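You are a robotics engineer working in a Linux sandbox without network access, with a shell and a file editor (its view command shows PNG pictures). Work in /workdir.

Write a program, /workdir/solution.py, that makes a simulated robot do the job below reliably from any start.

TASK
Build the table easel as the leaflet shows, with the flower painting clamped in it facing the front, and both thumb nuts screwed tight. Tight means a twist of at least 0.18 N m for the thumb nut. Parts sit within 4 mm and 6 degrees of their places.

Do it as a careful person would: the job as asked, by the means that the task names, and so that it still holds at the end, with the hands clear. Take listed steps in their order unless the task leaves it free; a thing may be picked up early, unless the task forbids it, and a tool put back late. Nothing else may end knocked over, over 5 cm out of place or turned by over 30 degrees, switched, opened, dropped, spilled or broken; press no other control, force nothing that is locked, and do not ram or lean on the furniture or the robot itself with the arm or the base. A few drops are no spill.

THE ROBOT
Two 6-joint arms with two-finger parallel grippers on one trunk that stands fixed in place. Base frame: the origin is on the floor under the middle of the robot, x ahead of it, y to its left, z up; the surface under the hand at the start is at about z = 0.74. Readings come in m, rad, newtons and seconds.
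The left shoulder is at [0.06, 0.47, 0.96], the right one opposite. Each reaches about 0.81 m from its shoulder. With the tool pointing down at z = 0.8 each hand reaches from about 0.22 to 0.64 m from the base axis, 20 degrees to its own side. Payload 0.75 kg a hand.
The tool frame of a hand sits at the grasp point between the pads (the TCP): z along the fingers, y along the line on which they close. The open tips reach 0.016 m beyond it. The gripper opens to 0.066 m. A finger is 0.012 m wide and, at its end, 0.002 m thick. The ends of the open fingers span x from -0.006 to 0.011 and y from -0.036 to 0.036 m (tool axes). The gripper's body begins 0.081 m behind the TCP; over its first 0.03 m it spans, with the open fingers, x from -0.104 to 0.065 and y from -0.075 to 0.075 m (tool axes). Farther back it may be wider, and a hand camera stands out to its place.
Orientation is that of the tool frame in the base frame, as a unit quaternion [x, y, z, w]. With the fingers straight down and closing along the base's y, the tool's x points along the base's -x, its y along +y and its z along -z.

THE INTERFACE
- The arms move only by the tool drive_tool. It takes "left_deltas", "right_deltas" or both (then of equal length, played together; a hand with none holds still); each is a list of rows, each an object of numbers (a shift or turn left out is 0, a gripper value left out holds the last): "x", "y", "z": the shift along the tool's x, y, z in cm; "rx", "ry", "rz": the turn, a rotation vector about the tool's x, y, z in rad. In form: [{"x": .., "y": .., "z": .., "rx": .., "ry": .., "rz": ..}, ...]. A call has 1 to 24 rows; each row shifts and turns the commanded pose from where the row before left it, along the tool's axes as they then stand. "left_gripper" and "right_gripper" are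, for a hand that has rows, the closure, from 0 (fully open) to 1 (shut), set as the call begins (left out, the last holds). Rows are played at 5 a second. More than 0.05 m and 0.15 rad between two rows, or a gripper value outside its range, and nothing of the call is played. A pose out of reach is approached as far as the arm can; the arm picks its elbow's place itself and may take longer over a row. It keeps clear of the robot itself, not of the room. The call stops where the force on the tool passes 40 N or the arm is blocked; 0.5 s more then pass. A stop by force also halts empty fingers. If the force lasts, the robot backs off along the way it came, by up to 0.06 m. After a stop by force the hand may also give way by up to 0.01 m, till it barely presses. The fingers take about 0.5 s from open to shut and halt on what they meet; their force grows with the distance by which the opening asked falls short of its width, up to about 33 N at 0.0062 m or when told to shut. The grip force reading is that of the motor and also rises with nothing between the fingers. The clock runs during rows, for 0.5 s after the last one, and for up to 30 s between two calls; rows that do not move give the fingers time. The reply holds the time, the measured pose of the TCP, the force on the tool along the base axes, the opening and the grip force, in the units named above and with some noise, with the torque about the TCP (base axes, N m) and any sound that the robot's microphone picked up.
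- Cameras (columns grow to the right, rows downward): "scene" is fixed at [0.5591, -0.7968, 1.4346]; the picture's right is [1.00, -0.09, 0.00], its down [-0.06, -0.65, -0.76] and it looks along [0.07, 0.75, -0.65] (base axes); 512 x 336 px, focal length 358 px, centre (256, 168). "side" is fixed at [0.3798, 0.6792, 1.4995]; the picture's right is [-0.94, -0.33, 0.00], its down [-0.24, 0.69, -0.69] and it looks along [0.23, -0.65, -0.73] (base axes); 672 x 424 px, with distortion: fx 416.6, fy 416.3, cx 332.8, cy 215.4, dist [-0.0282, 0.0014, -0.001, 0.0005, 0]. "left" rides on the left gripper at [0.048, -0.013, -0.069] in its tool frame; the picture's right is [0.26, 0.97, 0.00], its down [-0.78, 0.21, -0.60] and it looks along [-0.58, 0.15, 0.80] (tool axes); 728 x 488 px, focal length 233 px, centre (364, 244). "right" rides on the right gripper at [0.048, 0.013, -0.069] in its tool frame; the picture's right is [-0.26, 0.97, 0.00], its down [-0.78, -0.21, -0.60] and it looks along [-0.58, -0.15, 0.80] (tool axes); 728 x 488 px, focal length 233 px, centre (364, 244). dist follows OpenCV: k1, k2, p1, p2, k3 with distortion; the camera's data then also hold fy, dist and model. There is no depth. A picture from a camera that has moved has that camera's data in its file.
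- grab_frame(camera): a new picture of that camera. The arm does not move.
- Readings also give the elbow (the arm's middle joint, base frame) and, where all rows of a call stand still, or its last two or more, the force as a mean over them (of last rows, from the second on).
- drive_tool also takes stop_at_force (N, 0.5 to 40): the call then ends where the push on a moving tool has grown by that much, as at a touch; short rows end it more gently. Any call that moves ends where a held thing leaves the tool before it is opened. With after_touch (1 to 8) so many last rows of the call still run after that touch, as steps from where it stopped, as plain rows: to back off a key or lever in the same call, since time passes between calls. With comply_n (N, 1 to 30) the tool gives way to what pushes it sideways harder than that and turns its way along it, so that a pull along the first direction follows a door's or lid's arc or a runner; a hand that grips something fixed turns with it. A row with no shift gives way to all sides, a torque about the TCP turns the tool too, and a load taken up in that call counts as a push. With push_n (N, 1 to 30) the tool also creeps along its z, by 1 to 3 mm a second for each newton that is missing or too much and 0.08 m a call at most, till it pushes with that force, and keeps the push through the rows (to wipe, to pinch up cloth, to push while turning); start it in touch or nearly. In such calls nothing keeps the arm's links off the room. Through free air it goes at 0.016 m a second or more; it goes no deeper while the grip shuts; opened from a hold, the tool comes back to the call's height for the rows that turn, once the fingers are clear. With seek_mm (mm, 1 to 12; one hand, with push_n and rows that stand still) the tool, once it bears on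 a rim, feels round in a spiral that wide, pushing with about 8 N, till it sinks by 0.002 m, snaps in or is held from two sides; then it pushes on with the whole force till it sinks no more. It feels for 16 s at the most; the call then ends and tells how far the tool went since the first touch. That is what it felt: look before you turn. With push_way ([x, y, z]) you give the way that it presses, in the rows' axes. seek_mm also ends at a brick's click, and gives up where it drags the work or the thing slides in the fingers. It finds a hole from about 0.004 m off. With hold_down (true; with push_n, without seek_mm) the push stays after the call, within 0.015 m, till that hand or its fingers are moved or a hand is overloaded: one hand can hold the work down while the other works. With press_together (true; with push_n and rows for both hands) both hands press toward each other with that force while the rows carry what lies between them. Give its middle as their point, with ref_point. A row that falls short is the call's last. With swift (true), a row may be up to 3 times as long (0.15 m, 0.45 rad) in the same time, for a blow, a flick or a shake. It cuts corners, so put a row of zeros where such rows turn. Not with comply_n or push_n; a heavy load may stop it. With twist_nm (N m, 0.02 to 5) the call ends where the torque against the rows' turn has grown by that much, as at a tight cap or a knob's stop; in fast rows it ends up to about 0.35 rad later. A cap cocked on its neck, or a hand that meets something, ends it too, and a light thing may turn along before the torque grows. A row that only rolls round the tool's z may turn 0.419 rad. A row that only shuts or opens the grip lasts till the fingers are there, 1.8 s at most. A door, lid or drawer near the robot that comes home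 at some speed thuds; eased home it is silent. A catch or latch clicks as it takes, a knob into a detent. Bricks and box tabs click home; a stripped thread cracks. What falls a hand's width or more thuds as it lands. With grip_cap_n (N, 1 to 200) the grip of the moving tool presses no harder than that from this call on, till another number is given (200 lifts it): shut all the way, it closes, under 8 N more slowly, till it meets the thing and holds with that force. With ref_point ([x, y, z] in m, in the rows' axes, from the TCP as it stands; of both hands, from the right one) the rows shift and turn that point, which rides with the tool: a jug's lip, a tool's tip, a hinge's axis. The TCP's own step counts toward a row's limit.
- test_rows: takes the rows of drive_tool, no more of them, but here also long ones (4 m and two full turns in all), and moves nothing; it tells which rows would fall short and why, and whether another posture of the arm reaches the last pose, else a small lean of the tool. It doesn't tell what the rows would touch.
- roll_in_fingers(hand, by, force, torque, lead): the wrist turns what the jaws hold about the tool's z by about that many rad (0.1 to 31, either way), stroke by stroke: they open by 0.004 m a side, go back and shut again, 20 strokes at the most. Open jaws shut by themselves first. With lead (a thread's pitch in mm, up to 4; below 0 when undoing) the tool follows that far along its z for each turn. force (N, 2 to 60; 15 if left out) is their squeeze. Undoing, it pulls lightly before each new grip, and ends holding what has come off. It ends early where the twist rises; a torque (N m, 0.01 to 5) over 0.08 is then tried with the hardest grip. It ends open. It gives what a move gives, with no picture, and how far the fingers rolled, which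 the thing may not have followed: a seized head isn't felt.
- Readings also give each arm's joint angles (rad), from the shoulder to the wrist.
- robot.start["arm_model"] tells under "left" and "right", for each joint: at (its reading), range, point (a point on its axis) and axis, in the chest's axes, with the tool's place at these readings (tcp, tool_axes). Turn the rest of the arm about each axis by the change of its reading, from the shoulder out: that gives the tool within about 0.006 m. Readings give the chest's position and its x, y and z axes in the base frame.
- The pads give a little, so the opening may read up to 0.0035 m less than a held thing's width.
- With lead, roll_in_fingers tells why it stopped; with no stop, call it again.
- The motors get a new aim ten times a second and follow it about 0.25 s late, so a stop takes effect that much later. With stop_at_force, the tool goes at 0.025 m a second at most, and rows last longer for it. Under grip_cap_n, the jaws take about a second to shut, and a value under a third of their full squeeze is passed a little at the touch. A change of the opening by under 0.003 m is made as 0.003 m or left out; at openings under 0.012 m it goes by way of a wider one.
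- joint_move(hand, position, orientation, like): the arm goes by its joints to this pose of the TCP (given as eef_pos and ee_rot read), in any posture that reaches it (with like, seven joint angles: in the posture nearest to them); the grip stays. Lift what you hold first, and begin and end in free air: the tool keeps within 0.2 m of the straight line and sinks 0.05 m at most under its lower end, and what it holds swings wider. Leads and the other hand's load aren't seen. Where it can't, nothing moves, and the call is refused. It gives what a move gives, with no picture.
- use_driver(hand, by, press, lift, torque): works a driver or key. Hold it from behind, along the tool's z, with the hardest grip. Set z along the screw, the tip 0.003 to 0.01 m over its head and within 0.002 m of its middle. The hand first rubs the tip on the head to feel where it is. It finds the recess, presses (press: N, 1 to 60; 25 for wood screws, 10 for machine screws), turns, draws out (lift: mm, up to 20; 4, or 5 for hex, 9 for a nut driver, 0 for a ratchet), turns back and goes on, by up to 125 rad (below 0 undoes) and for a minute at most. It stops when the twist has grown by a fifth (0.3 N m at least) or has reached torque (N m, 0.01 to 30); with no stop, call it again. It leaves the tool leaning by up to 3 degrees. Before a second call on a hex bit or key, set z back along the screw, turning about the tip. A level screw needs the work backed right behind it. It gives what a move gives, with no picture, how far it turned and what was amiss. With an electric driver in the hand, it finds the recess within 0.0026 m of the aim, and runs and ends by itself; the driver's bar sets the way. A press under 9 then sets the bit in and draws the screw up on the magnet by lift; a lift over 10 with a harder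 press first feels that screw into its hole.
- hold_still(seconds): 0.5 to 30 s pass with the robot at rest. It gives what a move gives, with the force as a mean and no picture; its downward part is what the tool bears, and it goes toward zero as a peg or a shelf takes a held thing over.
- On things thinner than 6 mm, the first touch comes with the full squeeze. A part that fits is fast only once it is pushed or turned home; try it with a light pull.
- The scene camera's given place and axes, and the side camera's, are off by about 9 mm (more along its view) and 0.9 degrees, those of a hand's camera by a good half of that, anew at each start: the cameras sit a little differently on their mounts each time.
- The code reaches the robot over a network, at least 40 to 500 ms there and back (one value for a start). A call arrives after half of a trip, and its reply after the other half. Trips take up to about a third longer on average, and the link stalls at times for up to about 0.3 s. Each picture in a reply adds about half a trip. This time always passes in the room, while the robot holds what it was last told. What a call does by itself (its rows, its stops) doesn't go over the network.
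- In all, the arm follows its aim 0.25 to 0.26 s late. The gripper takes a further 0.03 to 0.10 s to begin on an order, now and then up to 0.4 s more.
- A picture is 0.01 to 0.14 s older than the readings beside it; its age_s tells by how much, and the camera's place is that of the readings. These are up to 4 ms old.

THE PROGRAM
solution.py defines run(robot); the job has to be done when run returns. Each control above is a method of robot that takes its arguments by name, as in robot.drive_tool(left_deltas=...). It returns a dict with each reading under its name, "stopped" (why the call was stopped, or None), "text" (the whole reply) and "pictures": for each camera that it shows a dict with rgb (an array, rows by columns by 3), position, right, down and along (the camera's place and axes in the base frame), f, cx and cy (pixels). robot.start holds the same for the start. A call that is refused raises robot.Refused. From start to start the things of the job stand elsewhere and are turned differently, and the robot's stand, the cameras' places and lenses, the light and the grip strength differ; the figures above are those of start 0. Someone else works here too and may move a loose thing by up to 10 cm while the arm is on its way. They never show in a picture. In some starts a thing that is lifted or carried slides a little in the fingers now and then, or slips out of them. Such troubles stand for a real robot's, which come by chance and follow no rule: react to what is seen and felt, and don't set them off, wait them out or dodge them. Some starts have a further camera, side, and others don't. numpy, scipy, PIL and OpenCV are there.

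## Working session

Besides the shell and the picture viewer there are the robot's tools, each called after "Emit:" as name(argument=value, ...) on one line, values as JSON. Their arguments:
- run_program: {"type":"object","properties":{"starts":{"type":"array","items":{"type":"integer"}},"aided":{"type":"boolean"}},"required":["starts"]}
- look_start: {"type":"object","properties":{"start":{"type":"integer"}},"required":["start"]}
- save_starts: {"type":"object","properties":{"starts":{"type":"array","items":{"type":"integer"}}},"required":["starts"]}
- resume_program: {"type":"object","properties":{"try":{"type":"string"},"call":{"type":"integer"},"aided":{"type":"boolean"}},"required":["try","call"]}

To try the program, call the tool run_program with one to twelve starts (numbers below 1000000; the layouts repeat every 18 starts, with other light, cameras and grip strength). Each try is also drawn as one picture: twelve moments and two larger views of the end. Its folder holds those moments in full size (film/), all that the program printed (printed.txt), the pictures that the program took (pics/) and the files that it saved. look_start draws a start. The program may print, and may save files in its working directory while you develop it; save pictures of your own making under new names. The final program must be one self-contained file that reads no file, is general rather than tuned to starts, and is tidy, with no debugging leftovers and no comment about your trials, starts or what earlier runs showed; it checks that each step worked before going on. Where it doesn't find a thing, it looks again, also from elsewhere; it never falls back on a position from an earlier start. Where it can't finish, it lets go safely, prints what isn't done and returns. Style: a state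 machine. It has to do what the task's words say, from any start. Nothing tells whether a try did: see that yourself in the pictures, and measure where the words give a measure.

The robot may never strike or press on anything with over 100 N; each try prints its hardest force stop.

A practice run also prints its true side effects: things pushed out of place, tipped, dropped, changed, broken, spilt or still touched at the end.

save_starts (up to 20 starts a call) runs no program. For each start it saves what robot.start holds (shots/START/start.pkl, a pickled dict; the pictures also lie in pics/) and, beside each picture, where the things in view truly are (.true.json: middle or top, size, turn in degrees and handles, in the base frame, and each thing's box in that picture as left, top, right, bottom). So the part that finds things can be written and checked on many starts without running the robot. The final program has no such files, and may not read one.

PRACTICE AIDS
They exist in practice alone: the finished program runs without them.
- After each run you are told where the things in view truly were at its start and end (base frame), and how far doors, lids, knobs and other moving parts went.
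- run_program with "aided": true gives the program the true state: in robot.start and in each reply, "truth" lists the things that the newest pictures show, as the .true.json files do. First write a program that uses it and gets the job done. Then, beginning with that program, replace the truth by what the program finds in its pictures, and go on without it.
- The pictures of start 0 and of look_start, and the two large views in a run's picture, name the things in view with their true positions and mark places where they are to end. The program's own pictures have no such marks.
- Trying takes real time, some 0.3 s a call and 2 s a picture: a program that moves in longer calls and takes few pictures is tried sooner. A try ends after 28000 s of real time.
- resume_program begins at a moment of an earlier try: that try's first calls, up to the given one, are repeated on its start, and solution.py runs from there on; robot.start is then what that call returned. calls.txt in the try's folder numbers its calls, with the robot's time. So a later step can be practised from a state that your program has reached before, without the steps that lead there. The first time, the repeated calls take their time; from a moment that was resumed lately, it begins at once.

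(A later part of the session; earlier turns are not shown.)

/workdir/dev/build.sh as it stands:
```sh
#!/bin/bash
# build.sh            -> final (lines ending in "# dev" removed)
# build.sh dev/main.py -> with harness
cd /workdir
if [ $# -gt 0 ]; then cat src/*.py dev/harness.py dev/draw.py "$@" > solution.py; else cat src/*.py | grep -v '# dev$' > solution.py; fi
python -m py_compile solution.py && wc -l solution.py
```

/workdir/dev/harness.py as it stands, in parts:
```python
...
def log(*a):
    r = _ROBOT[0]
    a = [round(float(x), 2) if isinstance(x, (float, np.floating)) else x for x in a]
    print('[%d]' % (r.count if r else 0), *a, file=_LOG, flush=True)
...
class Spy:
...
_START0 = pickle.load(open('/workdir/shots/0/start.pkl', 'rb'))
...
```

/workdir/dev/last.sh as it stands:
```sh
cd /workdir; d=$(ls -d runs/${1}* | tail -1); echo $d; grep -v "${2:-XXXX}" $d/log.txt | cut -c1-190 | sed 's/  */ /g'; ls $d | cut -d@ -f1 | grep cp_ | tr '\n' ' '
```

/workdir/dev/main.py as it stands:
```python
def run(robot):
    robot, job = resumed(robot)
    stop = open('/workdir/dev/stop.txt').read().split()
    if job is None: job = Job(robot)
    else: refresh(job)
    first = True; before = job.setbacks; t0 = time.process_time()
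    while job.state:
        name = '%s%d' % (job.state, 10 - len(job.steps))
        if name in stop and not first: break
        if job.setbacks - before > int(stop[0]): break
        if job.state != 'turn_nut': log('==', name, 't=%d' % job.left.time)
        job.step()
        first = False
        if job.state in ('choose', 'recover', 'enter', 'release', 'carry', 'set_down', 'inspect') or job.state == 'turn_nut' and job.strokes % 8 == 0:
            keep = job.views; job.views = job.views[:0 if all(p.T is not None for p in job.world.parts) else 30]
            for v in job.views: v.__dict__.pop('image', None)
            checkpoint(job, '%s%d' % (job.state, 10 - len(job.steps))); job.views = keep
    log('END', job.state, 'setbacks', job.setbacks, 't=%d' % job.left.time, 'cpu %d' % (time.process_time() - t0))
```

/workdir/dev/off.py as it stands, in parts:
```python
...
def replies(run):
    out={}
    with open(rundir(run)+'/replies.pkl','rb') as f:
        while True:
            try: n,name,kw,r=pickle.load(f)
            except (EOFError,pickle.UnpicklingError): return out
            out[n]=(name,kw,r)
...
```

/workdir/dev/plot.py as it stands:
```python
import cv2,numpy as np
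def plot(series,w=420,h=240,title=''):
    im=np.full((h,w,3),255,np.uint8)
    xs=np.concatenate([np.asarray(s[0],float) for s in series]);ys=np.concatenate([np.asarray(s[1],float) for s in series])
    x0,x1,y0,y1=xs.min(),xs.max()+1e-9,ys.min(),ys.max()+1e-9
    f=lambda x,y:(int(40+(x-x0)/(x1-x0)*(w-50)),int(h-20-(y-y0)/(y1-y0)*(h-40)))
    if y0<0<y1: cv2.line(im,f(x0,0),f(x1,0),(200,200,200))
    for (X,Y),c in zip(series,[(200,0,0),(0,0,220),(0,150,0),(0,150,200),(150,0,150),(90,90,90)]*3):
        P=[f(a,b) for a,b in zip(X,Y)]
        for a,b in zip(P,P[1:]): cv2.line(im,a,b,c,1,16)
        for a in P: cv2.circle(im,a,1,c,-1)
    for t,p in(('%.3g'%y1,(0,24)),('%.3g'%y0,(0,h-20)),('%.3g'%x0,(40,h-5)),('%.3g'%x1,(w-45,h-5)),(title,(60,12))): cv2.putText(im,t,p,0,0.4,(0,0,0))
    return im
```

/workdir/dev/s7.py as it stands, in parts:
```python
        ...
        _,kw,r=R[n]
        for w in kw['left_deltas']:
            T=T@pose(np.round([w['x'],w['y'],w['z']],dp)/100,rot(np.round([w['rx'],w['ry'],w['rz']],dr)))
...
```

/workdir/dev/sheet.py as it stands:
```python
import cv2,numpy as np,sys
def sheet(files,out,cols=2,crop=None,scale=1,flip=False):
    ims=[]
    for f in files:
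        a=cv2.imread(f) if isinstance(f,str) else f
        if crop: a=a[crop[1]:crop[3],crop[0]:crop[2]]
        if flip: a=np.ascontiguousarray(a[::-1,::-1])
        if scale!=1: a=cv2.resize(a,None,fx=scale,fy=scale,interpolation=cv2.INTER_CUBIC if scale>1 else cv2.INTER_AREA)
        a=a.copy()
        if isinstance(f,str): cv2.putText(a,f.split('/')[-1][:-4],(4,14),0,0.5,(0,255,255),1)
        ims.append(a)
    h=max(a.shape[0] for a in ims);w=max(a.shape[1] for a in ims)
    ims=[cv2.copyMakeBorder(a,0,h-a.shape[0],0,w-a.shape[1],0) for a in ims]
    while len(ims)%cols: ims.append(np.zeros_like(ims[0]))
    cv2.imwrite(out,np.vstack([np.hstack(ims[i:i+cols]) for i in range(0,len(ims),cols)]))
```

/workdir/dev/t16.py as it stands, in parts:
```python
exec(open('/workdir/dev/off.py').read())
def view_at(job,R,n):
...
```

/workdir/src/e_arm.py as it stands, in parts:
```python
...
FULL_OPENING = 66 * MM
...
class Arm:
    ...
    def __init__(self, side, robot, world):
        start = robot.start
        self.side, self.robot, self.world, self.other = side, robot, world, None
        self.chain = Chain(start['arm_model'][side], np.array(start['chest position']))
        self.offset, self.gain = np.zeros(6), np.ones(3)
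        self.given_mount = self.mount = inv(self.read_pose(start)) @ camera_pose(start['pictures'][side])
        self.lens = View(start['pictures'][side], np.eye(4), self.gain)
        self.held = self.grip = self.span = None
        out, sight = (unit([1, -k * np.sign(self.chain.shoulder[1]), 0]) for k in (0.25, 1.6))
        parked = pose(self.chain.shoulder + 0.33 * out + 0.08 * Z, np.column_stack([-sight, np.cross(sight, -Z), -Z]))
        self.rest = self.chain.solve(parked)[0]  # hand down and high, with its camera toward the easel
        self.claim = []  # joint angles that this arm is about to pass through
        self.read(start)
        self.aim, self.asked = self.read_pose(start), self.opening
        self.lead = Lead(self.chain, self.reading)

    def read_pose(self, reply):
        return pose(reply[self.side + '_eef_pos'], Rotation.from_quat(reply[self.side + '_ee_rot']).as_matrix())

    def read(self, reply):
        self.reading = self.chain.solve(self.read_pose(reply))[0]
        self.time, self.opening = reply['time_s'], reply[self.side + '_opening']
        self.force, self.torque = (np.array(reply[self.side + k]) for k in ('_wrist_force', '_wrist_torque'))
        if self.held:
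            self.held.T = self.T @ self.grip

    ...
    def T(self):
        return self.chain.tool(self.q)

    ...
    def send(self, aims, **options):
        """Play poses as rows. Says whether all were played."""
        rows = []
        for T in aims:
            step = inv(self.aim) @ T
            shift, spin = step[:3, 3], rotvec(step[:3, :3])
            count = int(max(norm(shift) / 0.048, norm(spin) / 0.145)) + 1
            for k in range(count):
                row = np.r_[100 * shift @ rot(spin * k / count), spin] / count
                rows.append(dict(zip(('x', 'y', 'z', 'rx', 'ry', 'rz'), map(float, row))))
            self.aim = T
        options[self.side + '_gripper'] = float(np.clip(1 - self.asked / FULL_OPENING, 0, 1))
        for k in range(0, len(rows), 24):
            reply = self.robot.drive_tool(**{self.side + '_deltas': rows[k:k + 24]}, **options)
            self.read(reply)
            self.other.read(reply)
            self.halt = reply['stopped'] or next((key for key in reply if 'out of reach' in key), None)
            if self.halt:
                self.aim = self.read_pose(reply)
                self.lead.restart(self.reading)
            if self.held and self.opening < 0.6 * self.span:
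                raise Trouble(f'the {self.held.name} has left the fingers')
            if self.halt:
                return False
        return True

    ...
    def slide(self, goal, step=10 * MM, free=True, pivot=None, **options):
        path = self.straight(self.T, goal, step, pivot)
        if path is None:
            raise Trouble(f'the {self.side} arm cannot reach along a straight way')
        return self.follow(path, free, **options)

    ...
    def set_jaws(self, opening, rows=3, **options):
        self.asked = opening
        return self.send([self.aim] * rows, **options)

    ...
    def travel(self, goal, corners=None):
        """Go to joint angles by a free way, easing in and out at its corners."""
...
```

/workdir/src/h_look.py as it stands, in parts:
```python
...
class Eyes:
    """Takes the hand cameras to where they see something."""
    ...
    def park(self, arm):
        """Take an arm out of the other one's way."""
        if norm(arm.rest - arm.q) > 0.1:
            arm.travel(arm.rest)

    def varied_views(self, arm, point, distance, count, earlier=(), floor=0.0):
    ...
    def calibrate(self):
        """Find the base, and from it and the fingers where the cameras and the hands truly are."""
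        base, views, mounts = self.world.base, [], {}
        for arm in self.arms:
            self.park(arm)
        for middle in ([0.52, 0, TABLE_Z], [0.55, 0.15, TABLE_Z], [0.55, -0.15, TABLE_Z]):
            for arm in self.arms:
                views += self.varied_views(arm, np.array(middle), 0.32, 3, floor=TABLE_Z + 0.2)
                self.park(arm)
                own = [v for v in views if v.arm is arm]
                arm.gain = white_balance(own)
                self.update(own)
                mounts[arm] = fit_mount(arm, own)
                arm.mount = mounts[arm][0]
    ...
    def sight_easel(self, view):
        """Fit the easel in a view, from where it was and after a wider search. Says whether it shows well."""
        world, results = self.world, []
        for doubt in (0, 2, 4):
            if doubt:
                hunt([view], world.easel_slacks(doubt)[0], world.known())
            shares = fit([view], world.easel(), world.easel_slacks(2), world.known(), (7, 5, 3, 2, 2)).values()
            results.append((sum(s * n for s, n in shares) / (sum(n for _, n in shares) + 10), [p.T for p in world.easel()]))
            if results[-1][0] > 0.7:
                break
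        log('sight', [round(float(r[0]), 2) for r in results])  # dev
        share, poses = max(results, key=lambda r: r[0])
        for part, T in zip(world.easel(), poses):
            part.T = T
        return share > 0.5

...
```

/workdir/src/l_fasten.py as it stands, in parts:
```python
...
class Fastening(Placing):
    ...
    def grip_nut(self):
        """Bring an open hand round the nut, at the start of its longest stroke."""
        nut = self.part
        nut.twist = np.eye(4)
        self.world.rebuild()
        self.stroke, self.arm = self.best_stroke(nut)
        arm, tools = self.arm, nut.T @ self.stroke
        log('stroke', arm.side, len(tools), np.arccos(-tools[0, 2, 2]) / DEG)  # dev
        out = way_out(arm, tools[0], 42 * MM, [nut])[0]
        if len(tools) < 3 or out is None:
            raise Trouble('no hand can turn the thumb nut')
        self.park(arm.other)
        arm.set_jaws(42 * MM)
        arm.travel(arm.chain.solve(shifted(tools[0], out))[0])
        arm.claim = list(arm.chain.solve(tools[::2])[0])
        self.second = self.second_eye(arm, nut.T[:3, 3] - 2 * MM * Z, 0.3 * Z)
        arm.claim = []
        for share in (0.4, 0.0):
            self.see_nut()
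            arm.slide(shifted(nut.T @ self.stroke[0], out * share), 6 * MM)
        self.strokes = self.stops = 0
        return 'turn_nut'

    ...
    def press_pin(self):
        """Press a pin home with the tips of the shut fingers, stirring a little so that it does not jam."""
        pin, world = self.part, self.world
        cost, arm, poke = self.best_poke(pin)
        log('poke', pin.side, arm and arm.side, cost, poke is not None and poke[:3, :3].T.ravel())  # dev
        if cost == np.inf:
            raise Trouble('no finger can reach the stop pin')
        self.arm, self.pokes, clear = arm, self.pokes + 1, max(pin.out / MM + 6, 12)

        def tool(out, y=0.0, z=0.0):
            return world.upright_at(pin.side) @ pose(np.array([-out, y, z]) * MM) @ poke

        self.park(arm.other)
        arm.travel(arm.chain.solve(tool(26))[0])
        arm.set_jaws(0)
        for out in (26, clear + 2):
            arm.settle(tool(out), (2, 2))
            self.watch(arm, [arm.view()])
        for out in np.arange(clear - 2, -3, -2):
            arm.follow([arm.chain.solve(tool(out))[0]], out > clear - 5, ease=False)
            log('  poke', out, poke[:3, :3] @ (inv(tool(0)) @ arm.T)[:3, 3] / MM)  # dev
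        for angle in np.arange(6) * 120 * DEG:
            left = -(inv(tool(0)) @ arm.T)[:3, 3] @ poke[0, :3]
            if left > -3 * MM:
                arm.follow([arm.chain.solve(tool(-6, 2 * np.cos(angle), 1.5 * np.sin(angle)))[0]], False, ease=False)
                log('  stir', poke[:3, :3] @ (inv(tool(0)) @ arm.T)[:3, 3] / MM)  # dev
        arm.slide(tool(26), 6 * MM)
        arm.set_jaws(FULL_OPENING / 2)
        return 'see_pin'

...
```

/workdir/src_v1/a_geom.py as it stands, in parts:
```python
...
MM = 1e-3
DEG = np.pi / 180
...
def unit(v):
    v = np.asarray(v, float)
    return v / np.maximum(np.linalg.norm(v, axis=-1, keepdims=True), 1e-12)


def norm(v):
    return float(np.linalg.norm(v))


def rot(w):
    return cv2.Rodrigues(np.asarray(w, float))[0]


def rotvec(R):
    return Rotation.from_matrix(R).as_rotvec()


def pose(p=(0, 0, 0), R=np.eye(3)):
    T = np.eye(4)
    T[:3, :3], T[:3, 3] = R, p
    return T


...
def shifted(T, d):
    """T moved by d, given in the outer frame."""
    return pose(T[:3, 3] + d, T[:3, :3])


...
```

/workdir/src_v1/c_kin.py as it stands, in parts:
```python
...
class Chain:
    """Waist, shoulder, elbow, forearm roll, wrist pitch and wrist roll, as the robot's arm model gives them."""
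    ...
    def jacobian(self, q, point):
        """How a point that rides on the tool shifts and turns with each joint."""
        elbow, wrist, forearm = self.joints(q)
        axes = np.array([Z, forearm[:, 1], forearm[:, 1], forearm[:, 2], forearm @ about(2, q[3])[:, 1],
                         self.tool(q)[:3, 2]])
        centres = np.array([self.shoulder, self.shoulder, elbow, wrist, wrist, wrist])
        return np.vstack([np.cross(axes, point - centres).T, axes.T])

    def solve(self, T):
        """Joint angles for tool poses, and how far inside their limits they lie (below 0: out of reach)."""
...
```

View /workdir/v/a.png

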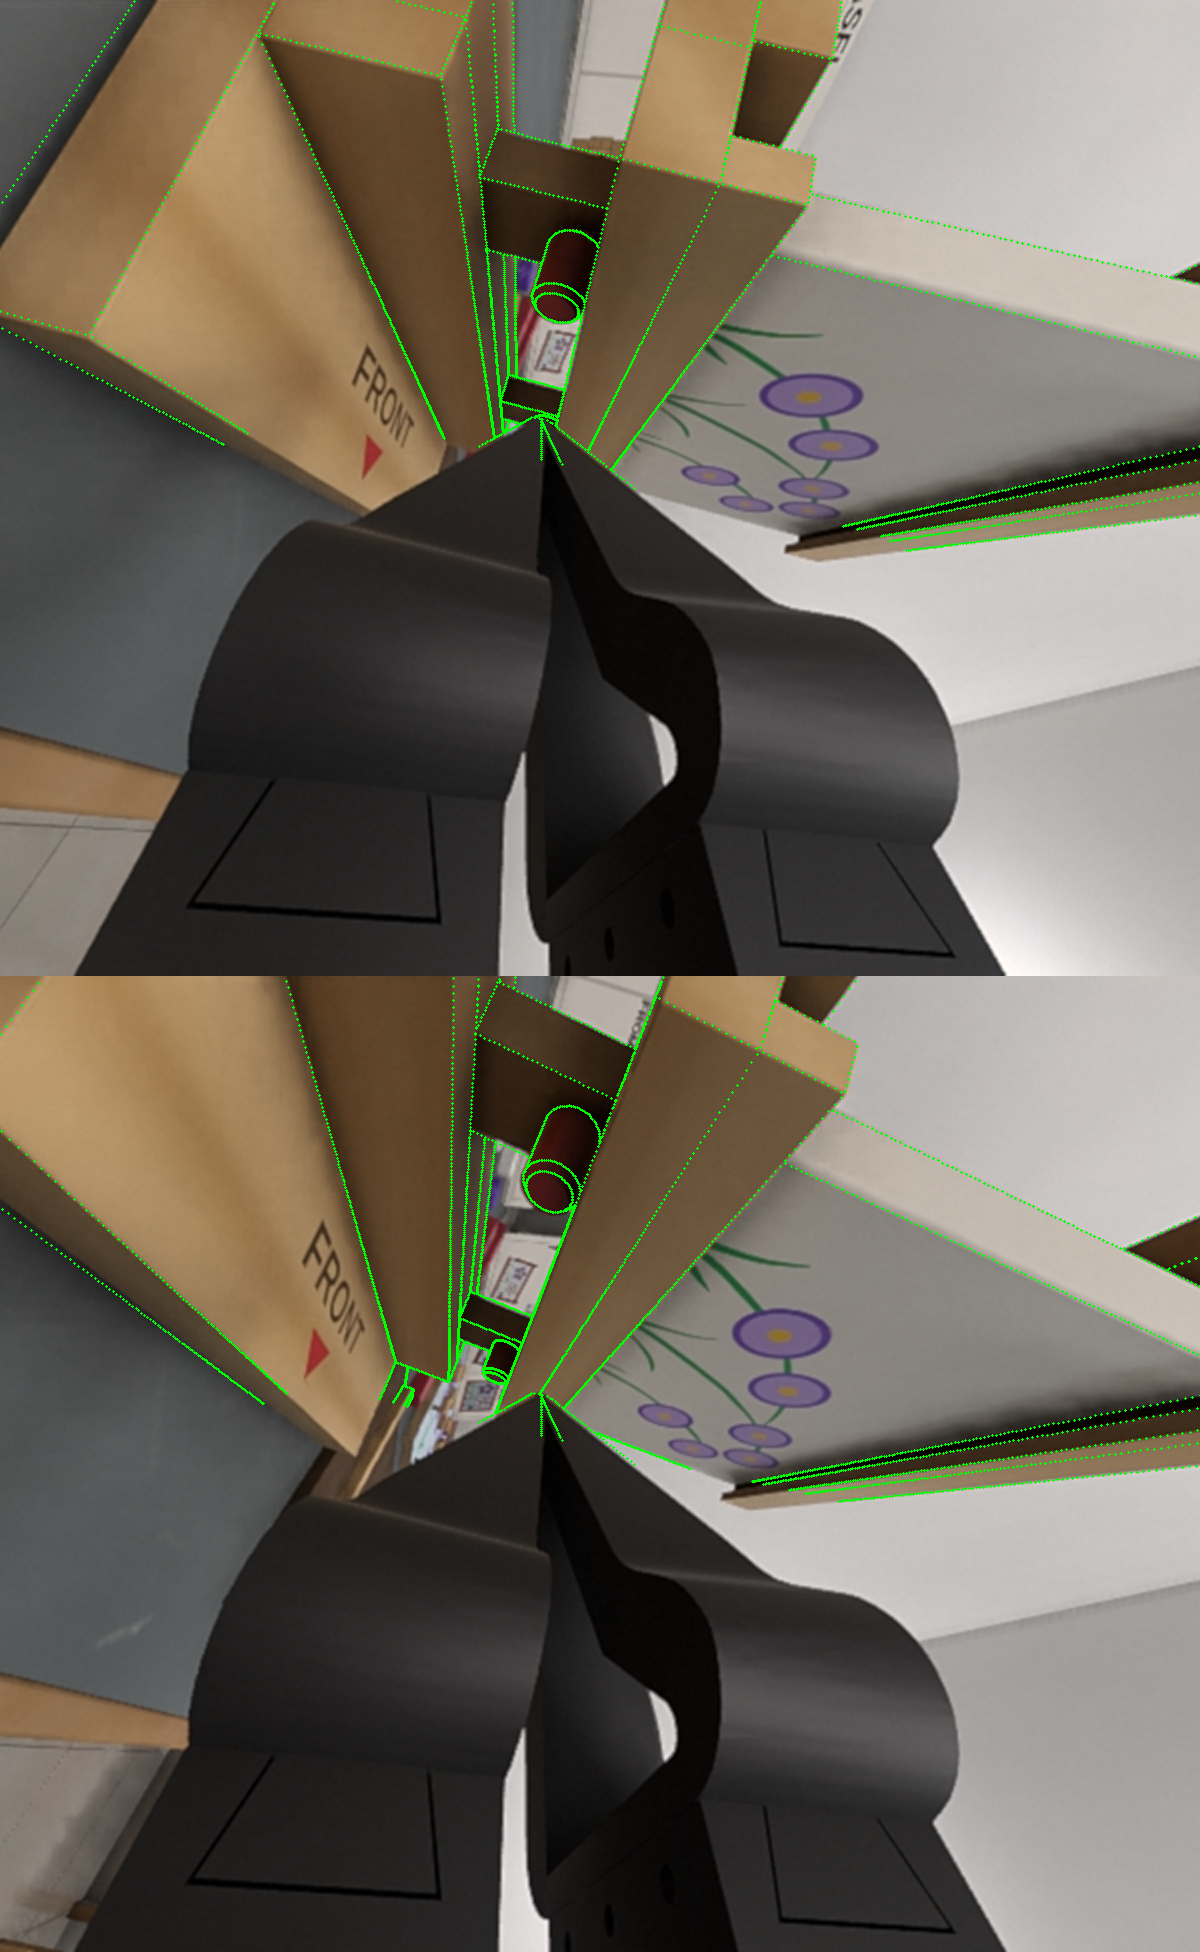

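```bash
cd /workdir && python - <<'E'
p='src/h_look.py'; s=open(p).read()
s=s.replace('''        """Take an arm out of the other one's way."""
        if norm(arm.rest - arm.q) > 0.1:
            arm.travel(arm.rest)
''','''        """Take an arm out of the other one's way, with an empty hand wide open."""
        if norm(arm.rest - arm.q) > 0.1:
            arm.travel(arm.rest)
        if not arm.held and arm.opening < FULL_OPENING - 5 * MM:
            arm.set_jaws(FULL_OPENING)
''')
s=s.replace('''            if results[-1][0] > 0.7:
                break
        log('sight\'''','''            if results[-1][0] > 0.75:
                break
        log('sight\'''')
open(p,'w').write(s)
p='src/l_fasten.py'; s=open(p).read()
s=s.replace("        arm.set_jaws(FULL_OPENING / 2)\n","        self.park(arm)\n")
s=s.replace('''        arm.travel(arm.chain.solve(tool(26))[0])
        arm.set_jaws(0)
''','''        arm.set_jaws(0)
        arm.travel(arm.chain.solve(tool(26))[0])
''')
s=s.replace('''        self.park(arm.other)
        arm.set_jaws(0)
''','''        self.park(arm.other)
        self.park(arm)
        arm.set_jaws(0)
''')
open(p,'w').write(s)
E
dev/build.sh dev/main.py
```

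```text
2521 solution.py
```

Emit:
resume_program(try="runs/039_start2", call=1298, aided=true)

```text
start 2: the program ran to its end; ended at 2991 s after 50 calls; force stops 0; side effects: none; picture: runs/041_start2/film.png
truly, at the start (base frame, m): easel upright middle [0.551, -0.224, 0.763], turned 176.0 degrees; stop pin middle [0.433, -0.296, 0.757], turned -103.0 degrees; easel upright middle [0.615, -0.228, 0.763], turned 176.0 degrees; stop pin middle [0.44, -0.35, 0.765], turned 61.0 degrees; easel ledge middle [0.487, 0.348, 0.761], turned -94.0 degrees; flower painting middle [0.682, 0.336, 0.808], turned -94.0 degrees; canvas clamp middle [0.568, 0.343, 0.757], turned -94.0 degrees; head rail middle [0.634, 0.339, 0.755], turned -94.0 degrees; thumb nut middle [0.463, -0.251, 0.756], turned -36.0 degrees; thumb nut middle [0.475, -0.312, 0.756], turned 86.0 degrees; rail board middle [0.578, 0.342, 0.754], turned -94.0 degrees; upright board middle [0.543, -0.223, 0.754], turned -94.0 degrees; easel base middle [0.594, 0.045, 0.765], turned -90.0 degrees
truly, at the end (base frame, m): easel upright middle [0.541, 0.107, 0.875], turned -67.0 degrees; easel upright middle [0.587, -0.003, 0.875], turned -68.0 degrees; stop pin middle [0.532, 0.104, 0.815], turned 110.0 degrees; easel ledge middle [0.557, 0.049, 0.834], turned -67.0 degrees; flower painting middle [0.549, 0.048, 0.895], turned -67.0 degrees; canvas clamp middle [0.557, 0.049, 0.958], turned -67.0 degrees; head rail middle [0.563, 0.052, 0.987], turned -68.0 degrees; thumb nut middle [0.587, -0.003, 1.002], turned 0.0 degrees; thumb nut middle [0.54, 0.107, 1.002], turned -6.0 degrees; rail board middle [0.58, 0.343, 0.754], turned -92.0 degrees; upright board middle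 [0.543, -0.223, 0.754], turned -94.0 degrees
The easel is built and both thumb nuts are tight.
```

```bash
cd /workdir; dev/last.sh 04 "locate\|== " | tr '\n' ';'
```

```text
runs/041_start2;[1298] resumed /workdir/runs/039_start2/cp_1298_choose10@28231_3848_3889_10427_3846_-3924_10418.pkl 5;[1303] sight [0.68, 0.7, 0.7];[1303] pin -1 right 0.79 0.0 [-6.8 -7.1 2. ] ([0.5], ([0.557, 0.047], -65.0));[1310] sight [0.65, 0.64, 0.64];[1310] pin 1 left 0.9 4.25 [-7. 7.1 0.7] ([4.6], ([0.557, 0.047], -65.0));[1310] poke 1 right 2.48 [-0.2 0. -1. 0. 1. 0. 1. 0. -0.2];[1321] poke 10 [-9.8 -0. 0.4];[1322] poke 8 [-8.4 1.2 0.6];[1323] poke 6 [-6.4 -0.5 -1. ];[1324] poke 4 [-4.4 0.2 -0.3];[1325] poke 2 [-3.1 1.4 -0.2];[1326] poke 0 [-1.5 2.4 -0.4];[1327] poke -2 [-0.2 3.3 -0.7];[1328] stir [ 3.9 5.8 -1.2];[1335] sight [0.33, 0.63, 0.67];[1335] pin 1 left 0.91 1.25 [-7.1 6.8 1.6] ([3.7], ([0.56, 0.05], -67.0));[1340] sight [0.66, 0.66, 0.67];[1340] pin -1 right 0.78 0.0 [-6.4 -7.7 0.4] ([1.6], ([0.56, 0.05], -67.0));[1348] END None setbacks 0 t=2991 cpu 15;cp_1307_choose10 cp_1337_choose10 cp_1337_inspect10 cp_1342_choose10 cp_1342_inspect10 
```

```bash
cd /workdir && cat > dev/k1.py <<'E'
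exec(open('/workdir/dev/off.py').read())
np.set_printoptions(precision=2)
for run in sys.argv[1:]:
  R=replies(run); S=R[min(R)][2]; D=[]
  ch={s:Chain(_START0['arm_model'][s],np.array(_START0['chest position'])) for s in('left','right')}
  last=None
  for n,(name,kw,r) in R.items():
    if 'time_s' not in r: continue
    if last is not None and name=='drive_tool' and not r['stopped'] and not last.get('stopped'):
        s='left' if 'left_deltas' in kw else 'right'; T=np.eye(4)
        for row in kw[s+'_deltas']: T=T@pose(np.array([row[k] for k in 'xyz'])/100,rot([row[k] for k in('rx','ry','rz')]))
        P=lambda r:pose(r[s+'_eef_pos'],Rotation.from_quat(r[s+'_ee_rot']).as_matrix())
        if 0.0005<norm(T[:3,3])<0.02 and norm(rotvec(T[:3,:3]))<0.05:
            c=ch[s]; q0,q1=c.solve(P(last))[0],c.solve(P(r))[0]; qc=c.solve(P(last)@T)[0]
            tau=lambda r,q:c.jacobian(q,P(r)[:3,3]).T@np.r_[r[s+'_wrist_force'],r[s+'_wrist_torque']]
            D.append(np.r_[qc-q1,tau(r,q1)-tau(last,q0)])
    last=r
  D=np.array(D); print(run,len(D))
  for j in range(6):
    x,y=D[:,j],D[:,6+j]; k=x@y/(x@x); print('  joint',j,'K %.1f'%-k,'corr %.2f'%np.corrcoef(x,y)[0,1],'sd lead %.2f deg'%(x.std()/DEG),'sd tau %.2f'%y.std(),'inverse %.1f'%-(y@y/(x@y)))
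E
python dev/k1.py 039_start2 039_start4
```

```text
039_start2 533
  joint 0 K 40.1 corr -0.23 sd lead 0.22 deg sd tau 0.66 inverse 716.4
  joint 1 K 42.9 corr -0.42 sd lead 0.51 deg sd tau 0.91 inverse 242.6
  joint 2 K 47.3 corr -0.40 sd lead 0.45 deg sd tau 0.92 inverse 288.0
  joint 3 K 4.3 corr -0.12 sd lead 0.32 deg sd tau 0.20 inverse 301.1
  joint 4 K 27.3 corr -0.19 sd lead 0.28 deg sd tau 0.69 inverse 729.4
  joint 5 K 2.1 corr -0.30 sd lead 0.37 deg sd tau 0.05 inverse 23.5
039_start4 517
  joint 0 K 48.4 corr -0.30 sd lead 0.23 deg sd tau 0.64 inverse 525.9
  joint 1 K 60.9 corr -0.52 sd lead 0.44 deg sd tau 0.92 inverse 227.3
  joint 2 K 44.2 corr -0.40 sd lead 0.44 deg sd tau 0.84 inverse 277.0
  joint 3 K 4.1 corr -0.13 sd lead 0.33 deg sd tau 0.19 inverse 254.2
  joint 4 K 45.6 corr -0.35 sd lead 0.27 deg sd tau 0.63 inverse 383.4
  joint 5 K 2.2 corr -0.23 sd lead 0.36 deg sd tau 0.06 inverse 39.1
```

```bash
cd /workdir && cat > dev/n4.py <<'E'
def run(robot):
    robot = Spy(robot); E = Eyes(robot); arm = E.right
    np.set_printoptions(precision=2)
    E.park(E.left); E.park(arm)
    p = np.array([0.46, -0.02, 0.80]); rad = unit((p - arm.chain.shoulder) * [1, 1, 0]); tan = np.cross(Z, rad)
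    z = unit(0.5 * rad - Z); x = np.cross(tan, z)
    T = pose(p, np.column_stack([x, tan, z]))
    arm.set_jaws(0); arm.travel(arm.chain.solve(T)[0]); arm.slide(shifted(T, -Z * 0.04), 4 * MM)
    A = arm.aim; q0 = arm.reading
    def go(d):
        arm.send([shifted(A, d)] * 3)
        lead = (arm.chain.solve(shifted(A, d))[0] - arm.chain.solve(A)[0]) - (arm.reading - q0)
        F = np.array([rad, tan, Z])
        log(F @ d / MM, F @ (arm.T[:3, 3] - p) / MM, 'F', F @ arm.force, 'M', F @ arm.torque, 'lead', lead / DEG, 'tau', arm.chain.jacobian(arm.q, arm.T[:3, 3]).T @ np.r_[arm.force, arm.torque])
    for h in (0, 4, 8, 12, 16, 20, 25, 30): go(-Z * h * MM)
    for t in (4, 8, 12, 4, -4, -8, -12, 0): go((-Z * 30 + tan * t) * MM)
    for r in (3, 6, 0, -3, -6, 0): go((-Z * 30 + rad * r) * MM)
    go(Z * 0.02)
E
dev/build.sh dev/n4.py
```

```text
2521 solution.py
```

Emit:
run_program(starts=[2], aided=true)

```text
start 2: the program ran to its end; ended at 53 s after 29 calls; force stops 3, the hardest at 42 N; side effects: none; picture: runs/042_start2/film.png
truly, at the start (base frame, m): easel upright middle [0.551, -0.224, 0.763], turned 176.0 degrees; stop pin middle [0.433, -0.296, 0.757], turned -103.0 degrees; easel upright middle [0.615, -0.228, 0.763], turned 176.0 degrees; stop pin middle [0.44, -0.35, 0.765], turned 61.0 degrees; easel ledge middle [0.487, 0.348, 0.761], turned -94.0 degrees; flower painting middle [0.682, 0.336, 0.808], turned -94.0 degrees; canvas clamp middle [0.568, 0.343, 0.757], turned -94.0 degrees; head rail middle [0.634, 0.339, 0.755], turned -94.0 degrees; thumb nut middle [0.463, -0.251, 0.756], turned -36.0 degrees; thumb nut middle [0.475, -0.312, 0.756], turned 86.0 degrees; rail board middle [0.578, 0.342, 0.754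], turned -94.0 degrees; upright board middle [0.543, -0.223, 0.754], turned -94.0 degrees; easel base middle [0.594, 0.045, 0.765], turned -90.0 degrees
truly, at the end (base frame, m): easel upright middle [0.551, -0.224, 0.763], turned 176.0 degrees; stop pin middle [0.433, -0.296, 0.757], turned -103.0 degrees; easel upright middle [0.615, -0.228, 0.763], turned 176.0 degrees; stop pin middle [0.44, -0.35, 0.765], turned 61.0 degrees; easel ledge middle [0.487, 0.348, 0.761], turned -94.0 degrees; flower painting middle [0.682, 0.336, 0.808], turned -94.0 degrees; canvas clamp middle [0.568, 0.343, 0.757], turned -94.0 degrees; head rail middle [0.634, 0.339, 0.755], turned -94.0 degrees; thumb nut middle [0.463, -0.251, 0.756], turned -36.0 degrees; thumb nut middle [0.475, -0.312, 0.756], turned 86.0 degrees; easel base middle [0.594, 0.045, 0.765], turned -90.0 degrees; upright board middle [0.543, -0.223, 0.754], turned -94.0 degrees; violet bottle cap middle [0.731, -0.084, 0.746], turned -21.0 degrees; white bottle cap middle [0.759, -0.019, 0.746], turned 77.0 degrees; yellow bottle cap middle [0.794, -0.085, 0.746], turned -99.0 degrees; white bottle cap middle [0.823, -0.02, 0.746], turned -132.0 degrees
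```

```bash
cd /workdir && dev/last.sh 04
```

```text
runs/042_start2
[7] [0. 0. 0.] [ 1.01 -2.04 -39.7 ] F [-0.22 1. 0.3 ] M [-0.01 0.03 0.03] lead [0. 0. 0. 0. 0. 0.] tau [ 0.64 -0.11 0.01 0.07 0.04 -0.03]
[8] [ 0. 0. -4.] [ 1.79 -2.02 -40.4 ] F [-1.63 0.02 1.1 ] M [-0.01 0.06 0.04] lead [-0.03 0.34 -0.02 0.2 -0.09 -0.14] tau [ 0.05 -0.28 0.26 -0.03 0.25 -0.04]
[9] [ 0. 0. -8.] [ 0.94 -2.11 -44.1 ] F [-5.73 0.12 3.7 ] M [0.03 0.08 0. ] lead [ 0.01 0.45 -0.1 -0.01 -0.35 0.02] tau [ 0.06 -0.98 0.86 0.04 0.77 0.01]
[10] [ 0. 0. -12.] [ 1.44 -2.07 -44.2 ] F [-7.81 -0.39 7.4 ] M [-0. 0.18 0.04] lead [-0.03 0.92 -0.25 0.2 -0.44 -0.13] tau [-0.21 -2.69 0.45 -0.07 0.91 -0.04]
[11] [ 0. 0. -16.] [ 1.57 -2.22 -44.3 ] F [-16.4 0.54 14. ] M [-0.01 0.26 -0.01] lead [-0.01 1.38 -0.3 0.18 -0.85 -0.1 ] tau [ 0.28 -4.84 1.33 0.05 1.92 0. ]
[12] [ 0. 0. -20.] [ 1.93 -2.17 -44.3 ] F [-21.65 -0.78 20.1 ] M [0.02 0.42 0.02] lead [-0.02 1.82 -0.28 0.18 -1.31 -0.1 ] tau [-0.5 -7.3 1.27 -0.08 2.46 -0.01]
[13] [ 0. 0. -25.] [ 2.42 -2.27 -44.3 ] F [-25.41 -0.92 25.8 ] M [-0.01 0.57 0.02] lead [ 0.01 2.41 -0.42 0.02 -1.62 0.05] tau [-0.59 -9.84 0.81 -0.12 2.74 -0.02]
[14] STOP drive_tool stopped in row 3 (right hand): the force on the tool passed its limit at 42 N (the readings are from after the stop); the commanded pose is now the measured one
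[14] [ 0. 0. -30.] [ 3.76 -1.07 -44.2 ] F [-8.75 0.51 10.8 ] M [0.01 0.11 0.02] lead [-0.12 2.96 -0.5 0.16 -1.72 -0.03] tau [ 0.32 -4.65 -0.47 0.04 0.66 -0.01]
[15] [ -0. 4. -30.] [ 5.51 -1.53 -44.4 ] F [-23.34 -0.54 26.8 ] M [0.05 0.59 0.03] lead [ 0.36 2.82 -0.47 -0.25 -1.05 0.5 ] tau [ -0.34 -10.92 -0.32 -0.04 2.2 -0.01]
[16] [ -0. 8. -30.] [ 5.58 -1.46 -44.4 ] F [-23.01 0.15 27.1 ] M [0. 0.51 0.04] lead [ 0.74 2.8 -0.4 -0.29 -1.14 0.66] tau [ 0.1 -11.25 -0.62 -0.02 2.03 -0.04]
[17] [ 0. 12. -30.] [ 5.65 -1.54 -44.4 ] F [-24.22 -1.06 24.3 ] M [0.01 0.37 0.01] lead [ 1.11 2.8 -0.43 -0.2 -1.1 0.66] tau [-0.67 -9.44 0.62 -0.1 2.38 -0.01]
[18] [ -0. 4. -30.] [ 5.65 -1.54 -44.4 ] F [-24.57 0.1 26.4 ] M [-0.02 0.43 0.01] lead [ 0.34 2.8 -0.42 -0.09 -1.09 0.09] tau [ 0.03 -10.59 0.09 -0.03 2.29 -0.02]
[19] [ 0. -4. -30.] [ 5.65 -1.54 -44.4 ] F [-23.87 1.26 25.8 ] M [-0.01 0.5 -0.01] lead [-0.36 2.81 -0.46 -0.44 -1.03 0.27] tau [ 0.72 -10.3 0.12 0.11 2.29 0.01]
[20] [ 0. -8. -30.] [ 5.65 -1.54 -44.4 ] F [-25.5 2.49 27.6 ] M [ 0.05 0.39 -0.02] lead [-0.74 2.83 -0.52 -0.46 -0.96 0.27] tau [ 1.45 -11.17 -0.03 0.28 2.31 0.04]
[21] [ -0. -12. -30.] [ 5.79 -1.54 -44.4 ] F [-24.89 3.16 26.8 ] M [ 0.05 0.41 -0.06] lead [-1.13 2.84 -0.56 -0.35 -0.87 -0.06] tau [ 1.82 -10.79 0.04 0.36 2.29 0.08]
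[22] [ 0. 0. -30.] [ 5.79 -1.54 -44.4 ] F [-22.31 1.31 25. ] M [0.03 0.46 0.02] lead [ 0.02 2.8 -0.47 -0.47 -0.94 0.58] tau [ 0.78 -10.18 -0.21 0.13 2.04 -0. ]
[23] STOP drive_tool stopped in row 3 (right hand): the force on the tool passed its limit at 40 N (the readings are from after the stop); the commanded pose is now the measured one
[23] [ 3. 0. -30.] [ 5.52 -1.25 -44.1 ] F [-5.06 0.72 3.5 ] M [ 0.02 0.01 -0.03] lead [-0.05 3.27 -1.29 -0.17 -0.92 0.34] tau [ 0.4 -1.09 0.59 0.1 0.57 0.04]
[24] STOP drive_tool stopped in row 3 (right hand): the force on the tool passed its limit at 40 N (the readings are from after the stop); the commanded pose is now the measured one
[24] [ 6. 0. -30.] [ 9.31 -0.69 -44. ] F [0.32 0.69 2.3 ] M [0.05 0.05 0.01] lead [-0.14 3.22 -1.27 0.1 -0.66 0.08] tau [ 0.43 -1.43 -0.85 0.1 -0.23 0.02]
[25] [ 0. 0. -30.] [ 9.24 -0.61 -44.3 ] F [-14.08 0.19 22.5 ] M [0. 0.45 0.01] lead [-0.12 2.58 -0.4 -0.12 0.31 0.27] tau [ 0.12 -10.43 -2.33 0.01 0.71 -0.01]
[26] [ -3. -0. -30.] [ 8.97 -0.46 -44.2 ] F [-6.64 0.25 17.3 ] M [0.04 0.25 0.02] lead [-0.1 2.36 -0.17 -0.39 0.99 0.6 ] tau [ 0.17 -8.97 -3.35 0.04 -0.33 0. ]
[27] [ -6. -0. -30.] [ 8.67 -0.72 -44.3 ] F [ 0.19 0.84 13.1 ] M [0. 0.04 0.01] lead [-0.03 2.1 0.09 -0.7 1.65 0.97] tau [ 0.52 -8. -4.51 0.07 -1.32 -0.01]
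[28] [ 0. 0. -30.] [ 9.01 -0.95 -44.4 ] F [-12.41 -0.19 17.8 ] M [ 0. 0.16 -0.01] lead [-0.05 2.73 -0.92 -0.38 1.1 0.59] tau [-0.14 -8.18 -1.59 -0.01 0.56 0.01]
[29] [ 0. 0. 20.] [ -1.93 -0.38 -28.2 ] F [ 4.72 0.71 -1.2 ] M [ 0.02 -0.06 -0.02] lead [-0.08 -0.52 -0.83 -0.48 1.19 0.65] tau [ 0.41 -0.23 -1.28 0.1 -0.79 0.03]
```

```bash
cd /workdir && wc -l src/* && ls dev && cat dev/build.sh && cat dev/stop.txt
```

```text
    79 src/a_geom.py
   100 src/b_shapes.py
    68 src/c_kin.py
   194 src/d_vision.py
   311 src/e_arm.py
   183 src/f_parts.py
   329 src/g_search.py
   189 src/h_look.py
   175 src/i_plan.py
    97 src/j_hands.py
   274 src/k_place.py
   162 src/l_fasten.py
   227 src/m_job.py
  2388 total
ba.py
ba1.pkl
base0.py
build.sh
cam.pkl
creep.py
draw.py
dry.py
e1.py
e2.py
e3.py
e4.py
e5.py
e6.py
e7.py
harness.py
ideal.py
k1.py
kin.py
last.sh
main.py
models.py
n1.py
n2.py
n3.py
n4.py
off.py
pk.py
plot.py
rd.py
s1.py
s10.py
s11.py
s12.py
s13.py
s14.py
s15.py
s16.py
s2.py
s3.py
s4.py
s5.py
s6.py
s7.py
s8.py
s9.py
sheet.py
show.py
stop.txt
t1.py
t10.py
t11.py
t12.py
t13.py
t14.py
t15.py
t16.py
t17.py
t2.py
t3.py
t4.py
t5.py
t6.py
t7.py
t8.py
t9.py
tools.py
x1.py
x2.py
x3.py
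x4.py
#!/bin/bash
# build.sh            -> final (lines ending in "# dev" removed)
# build.sh dev/main.py -> with harness
cd /workdir
if [ $# -gt 0 ]; then cat src/*.py dev/harness.py dev/draw.py "$@" > solution.py; else cat src/*.py | grep -v '# dev$' > solution.py; fi
python -m py_compile solution.py && wc -l solution.py
4
```

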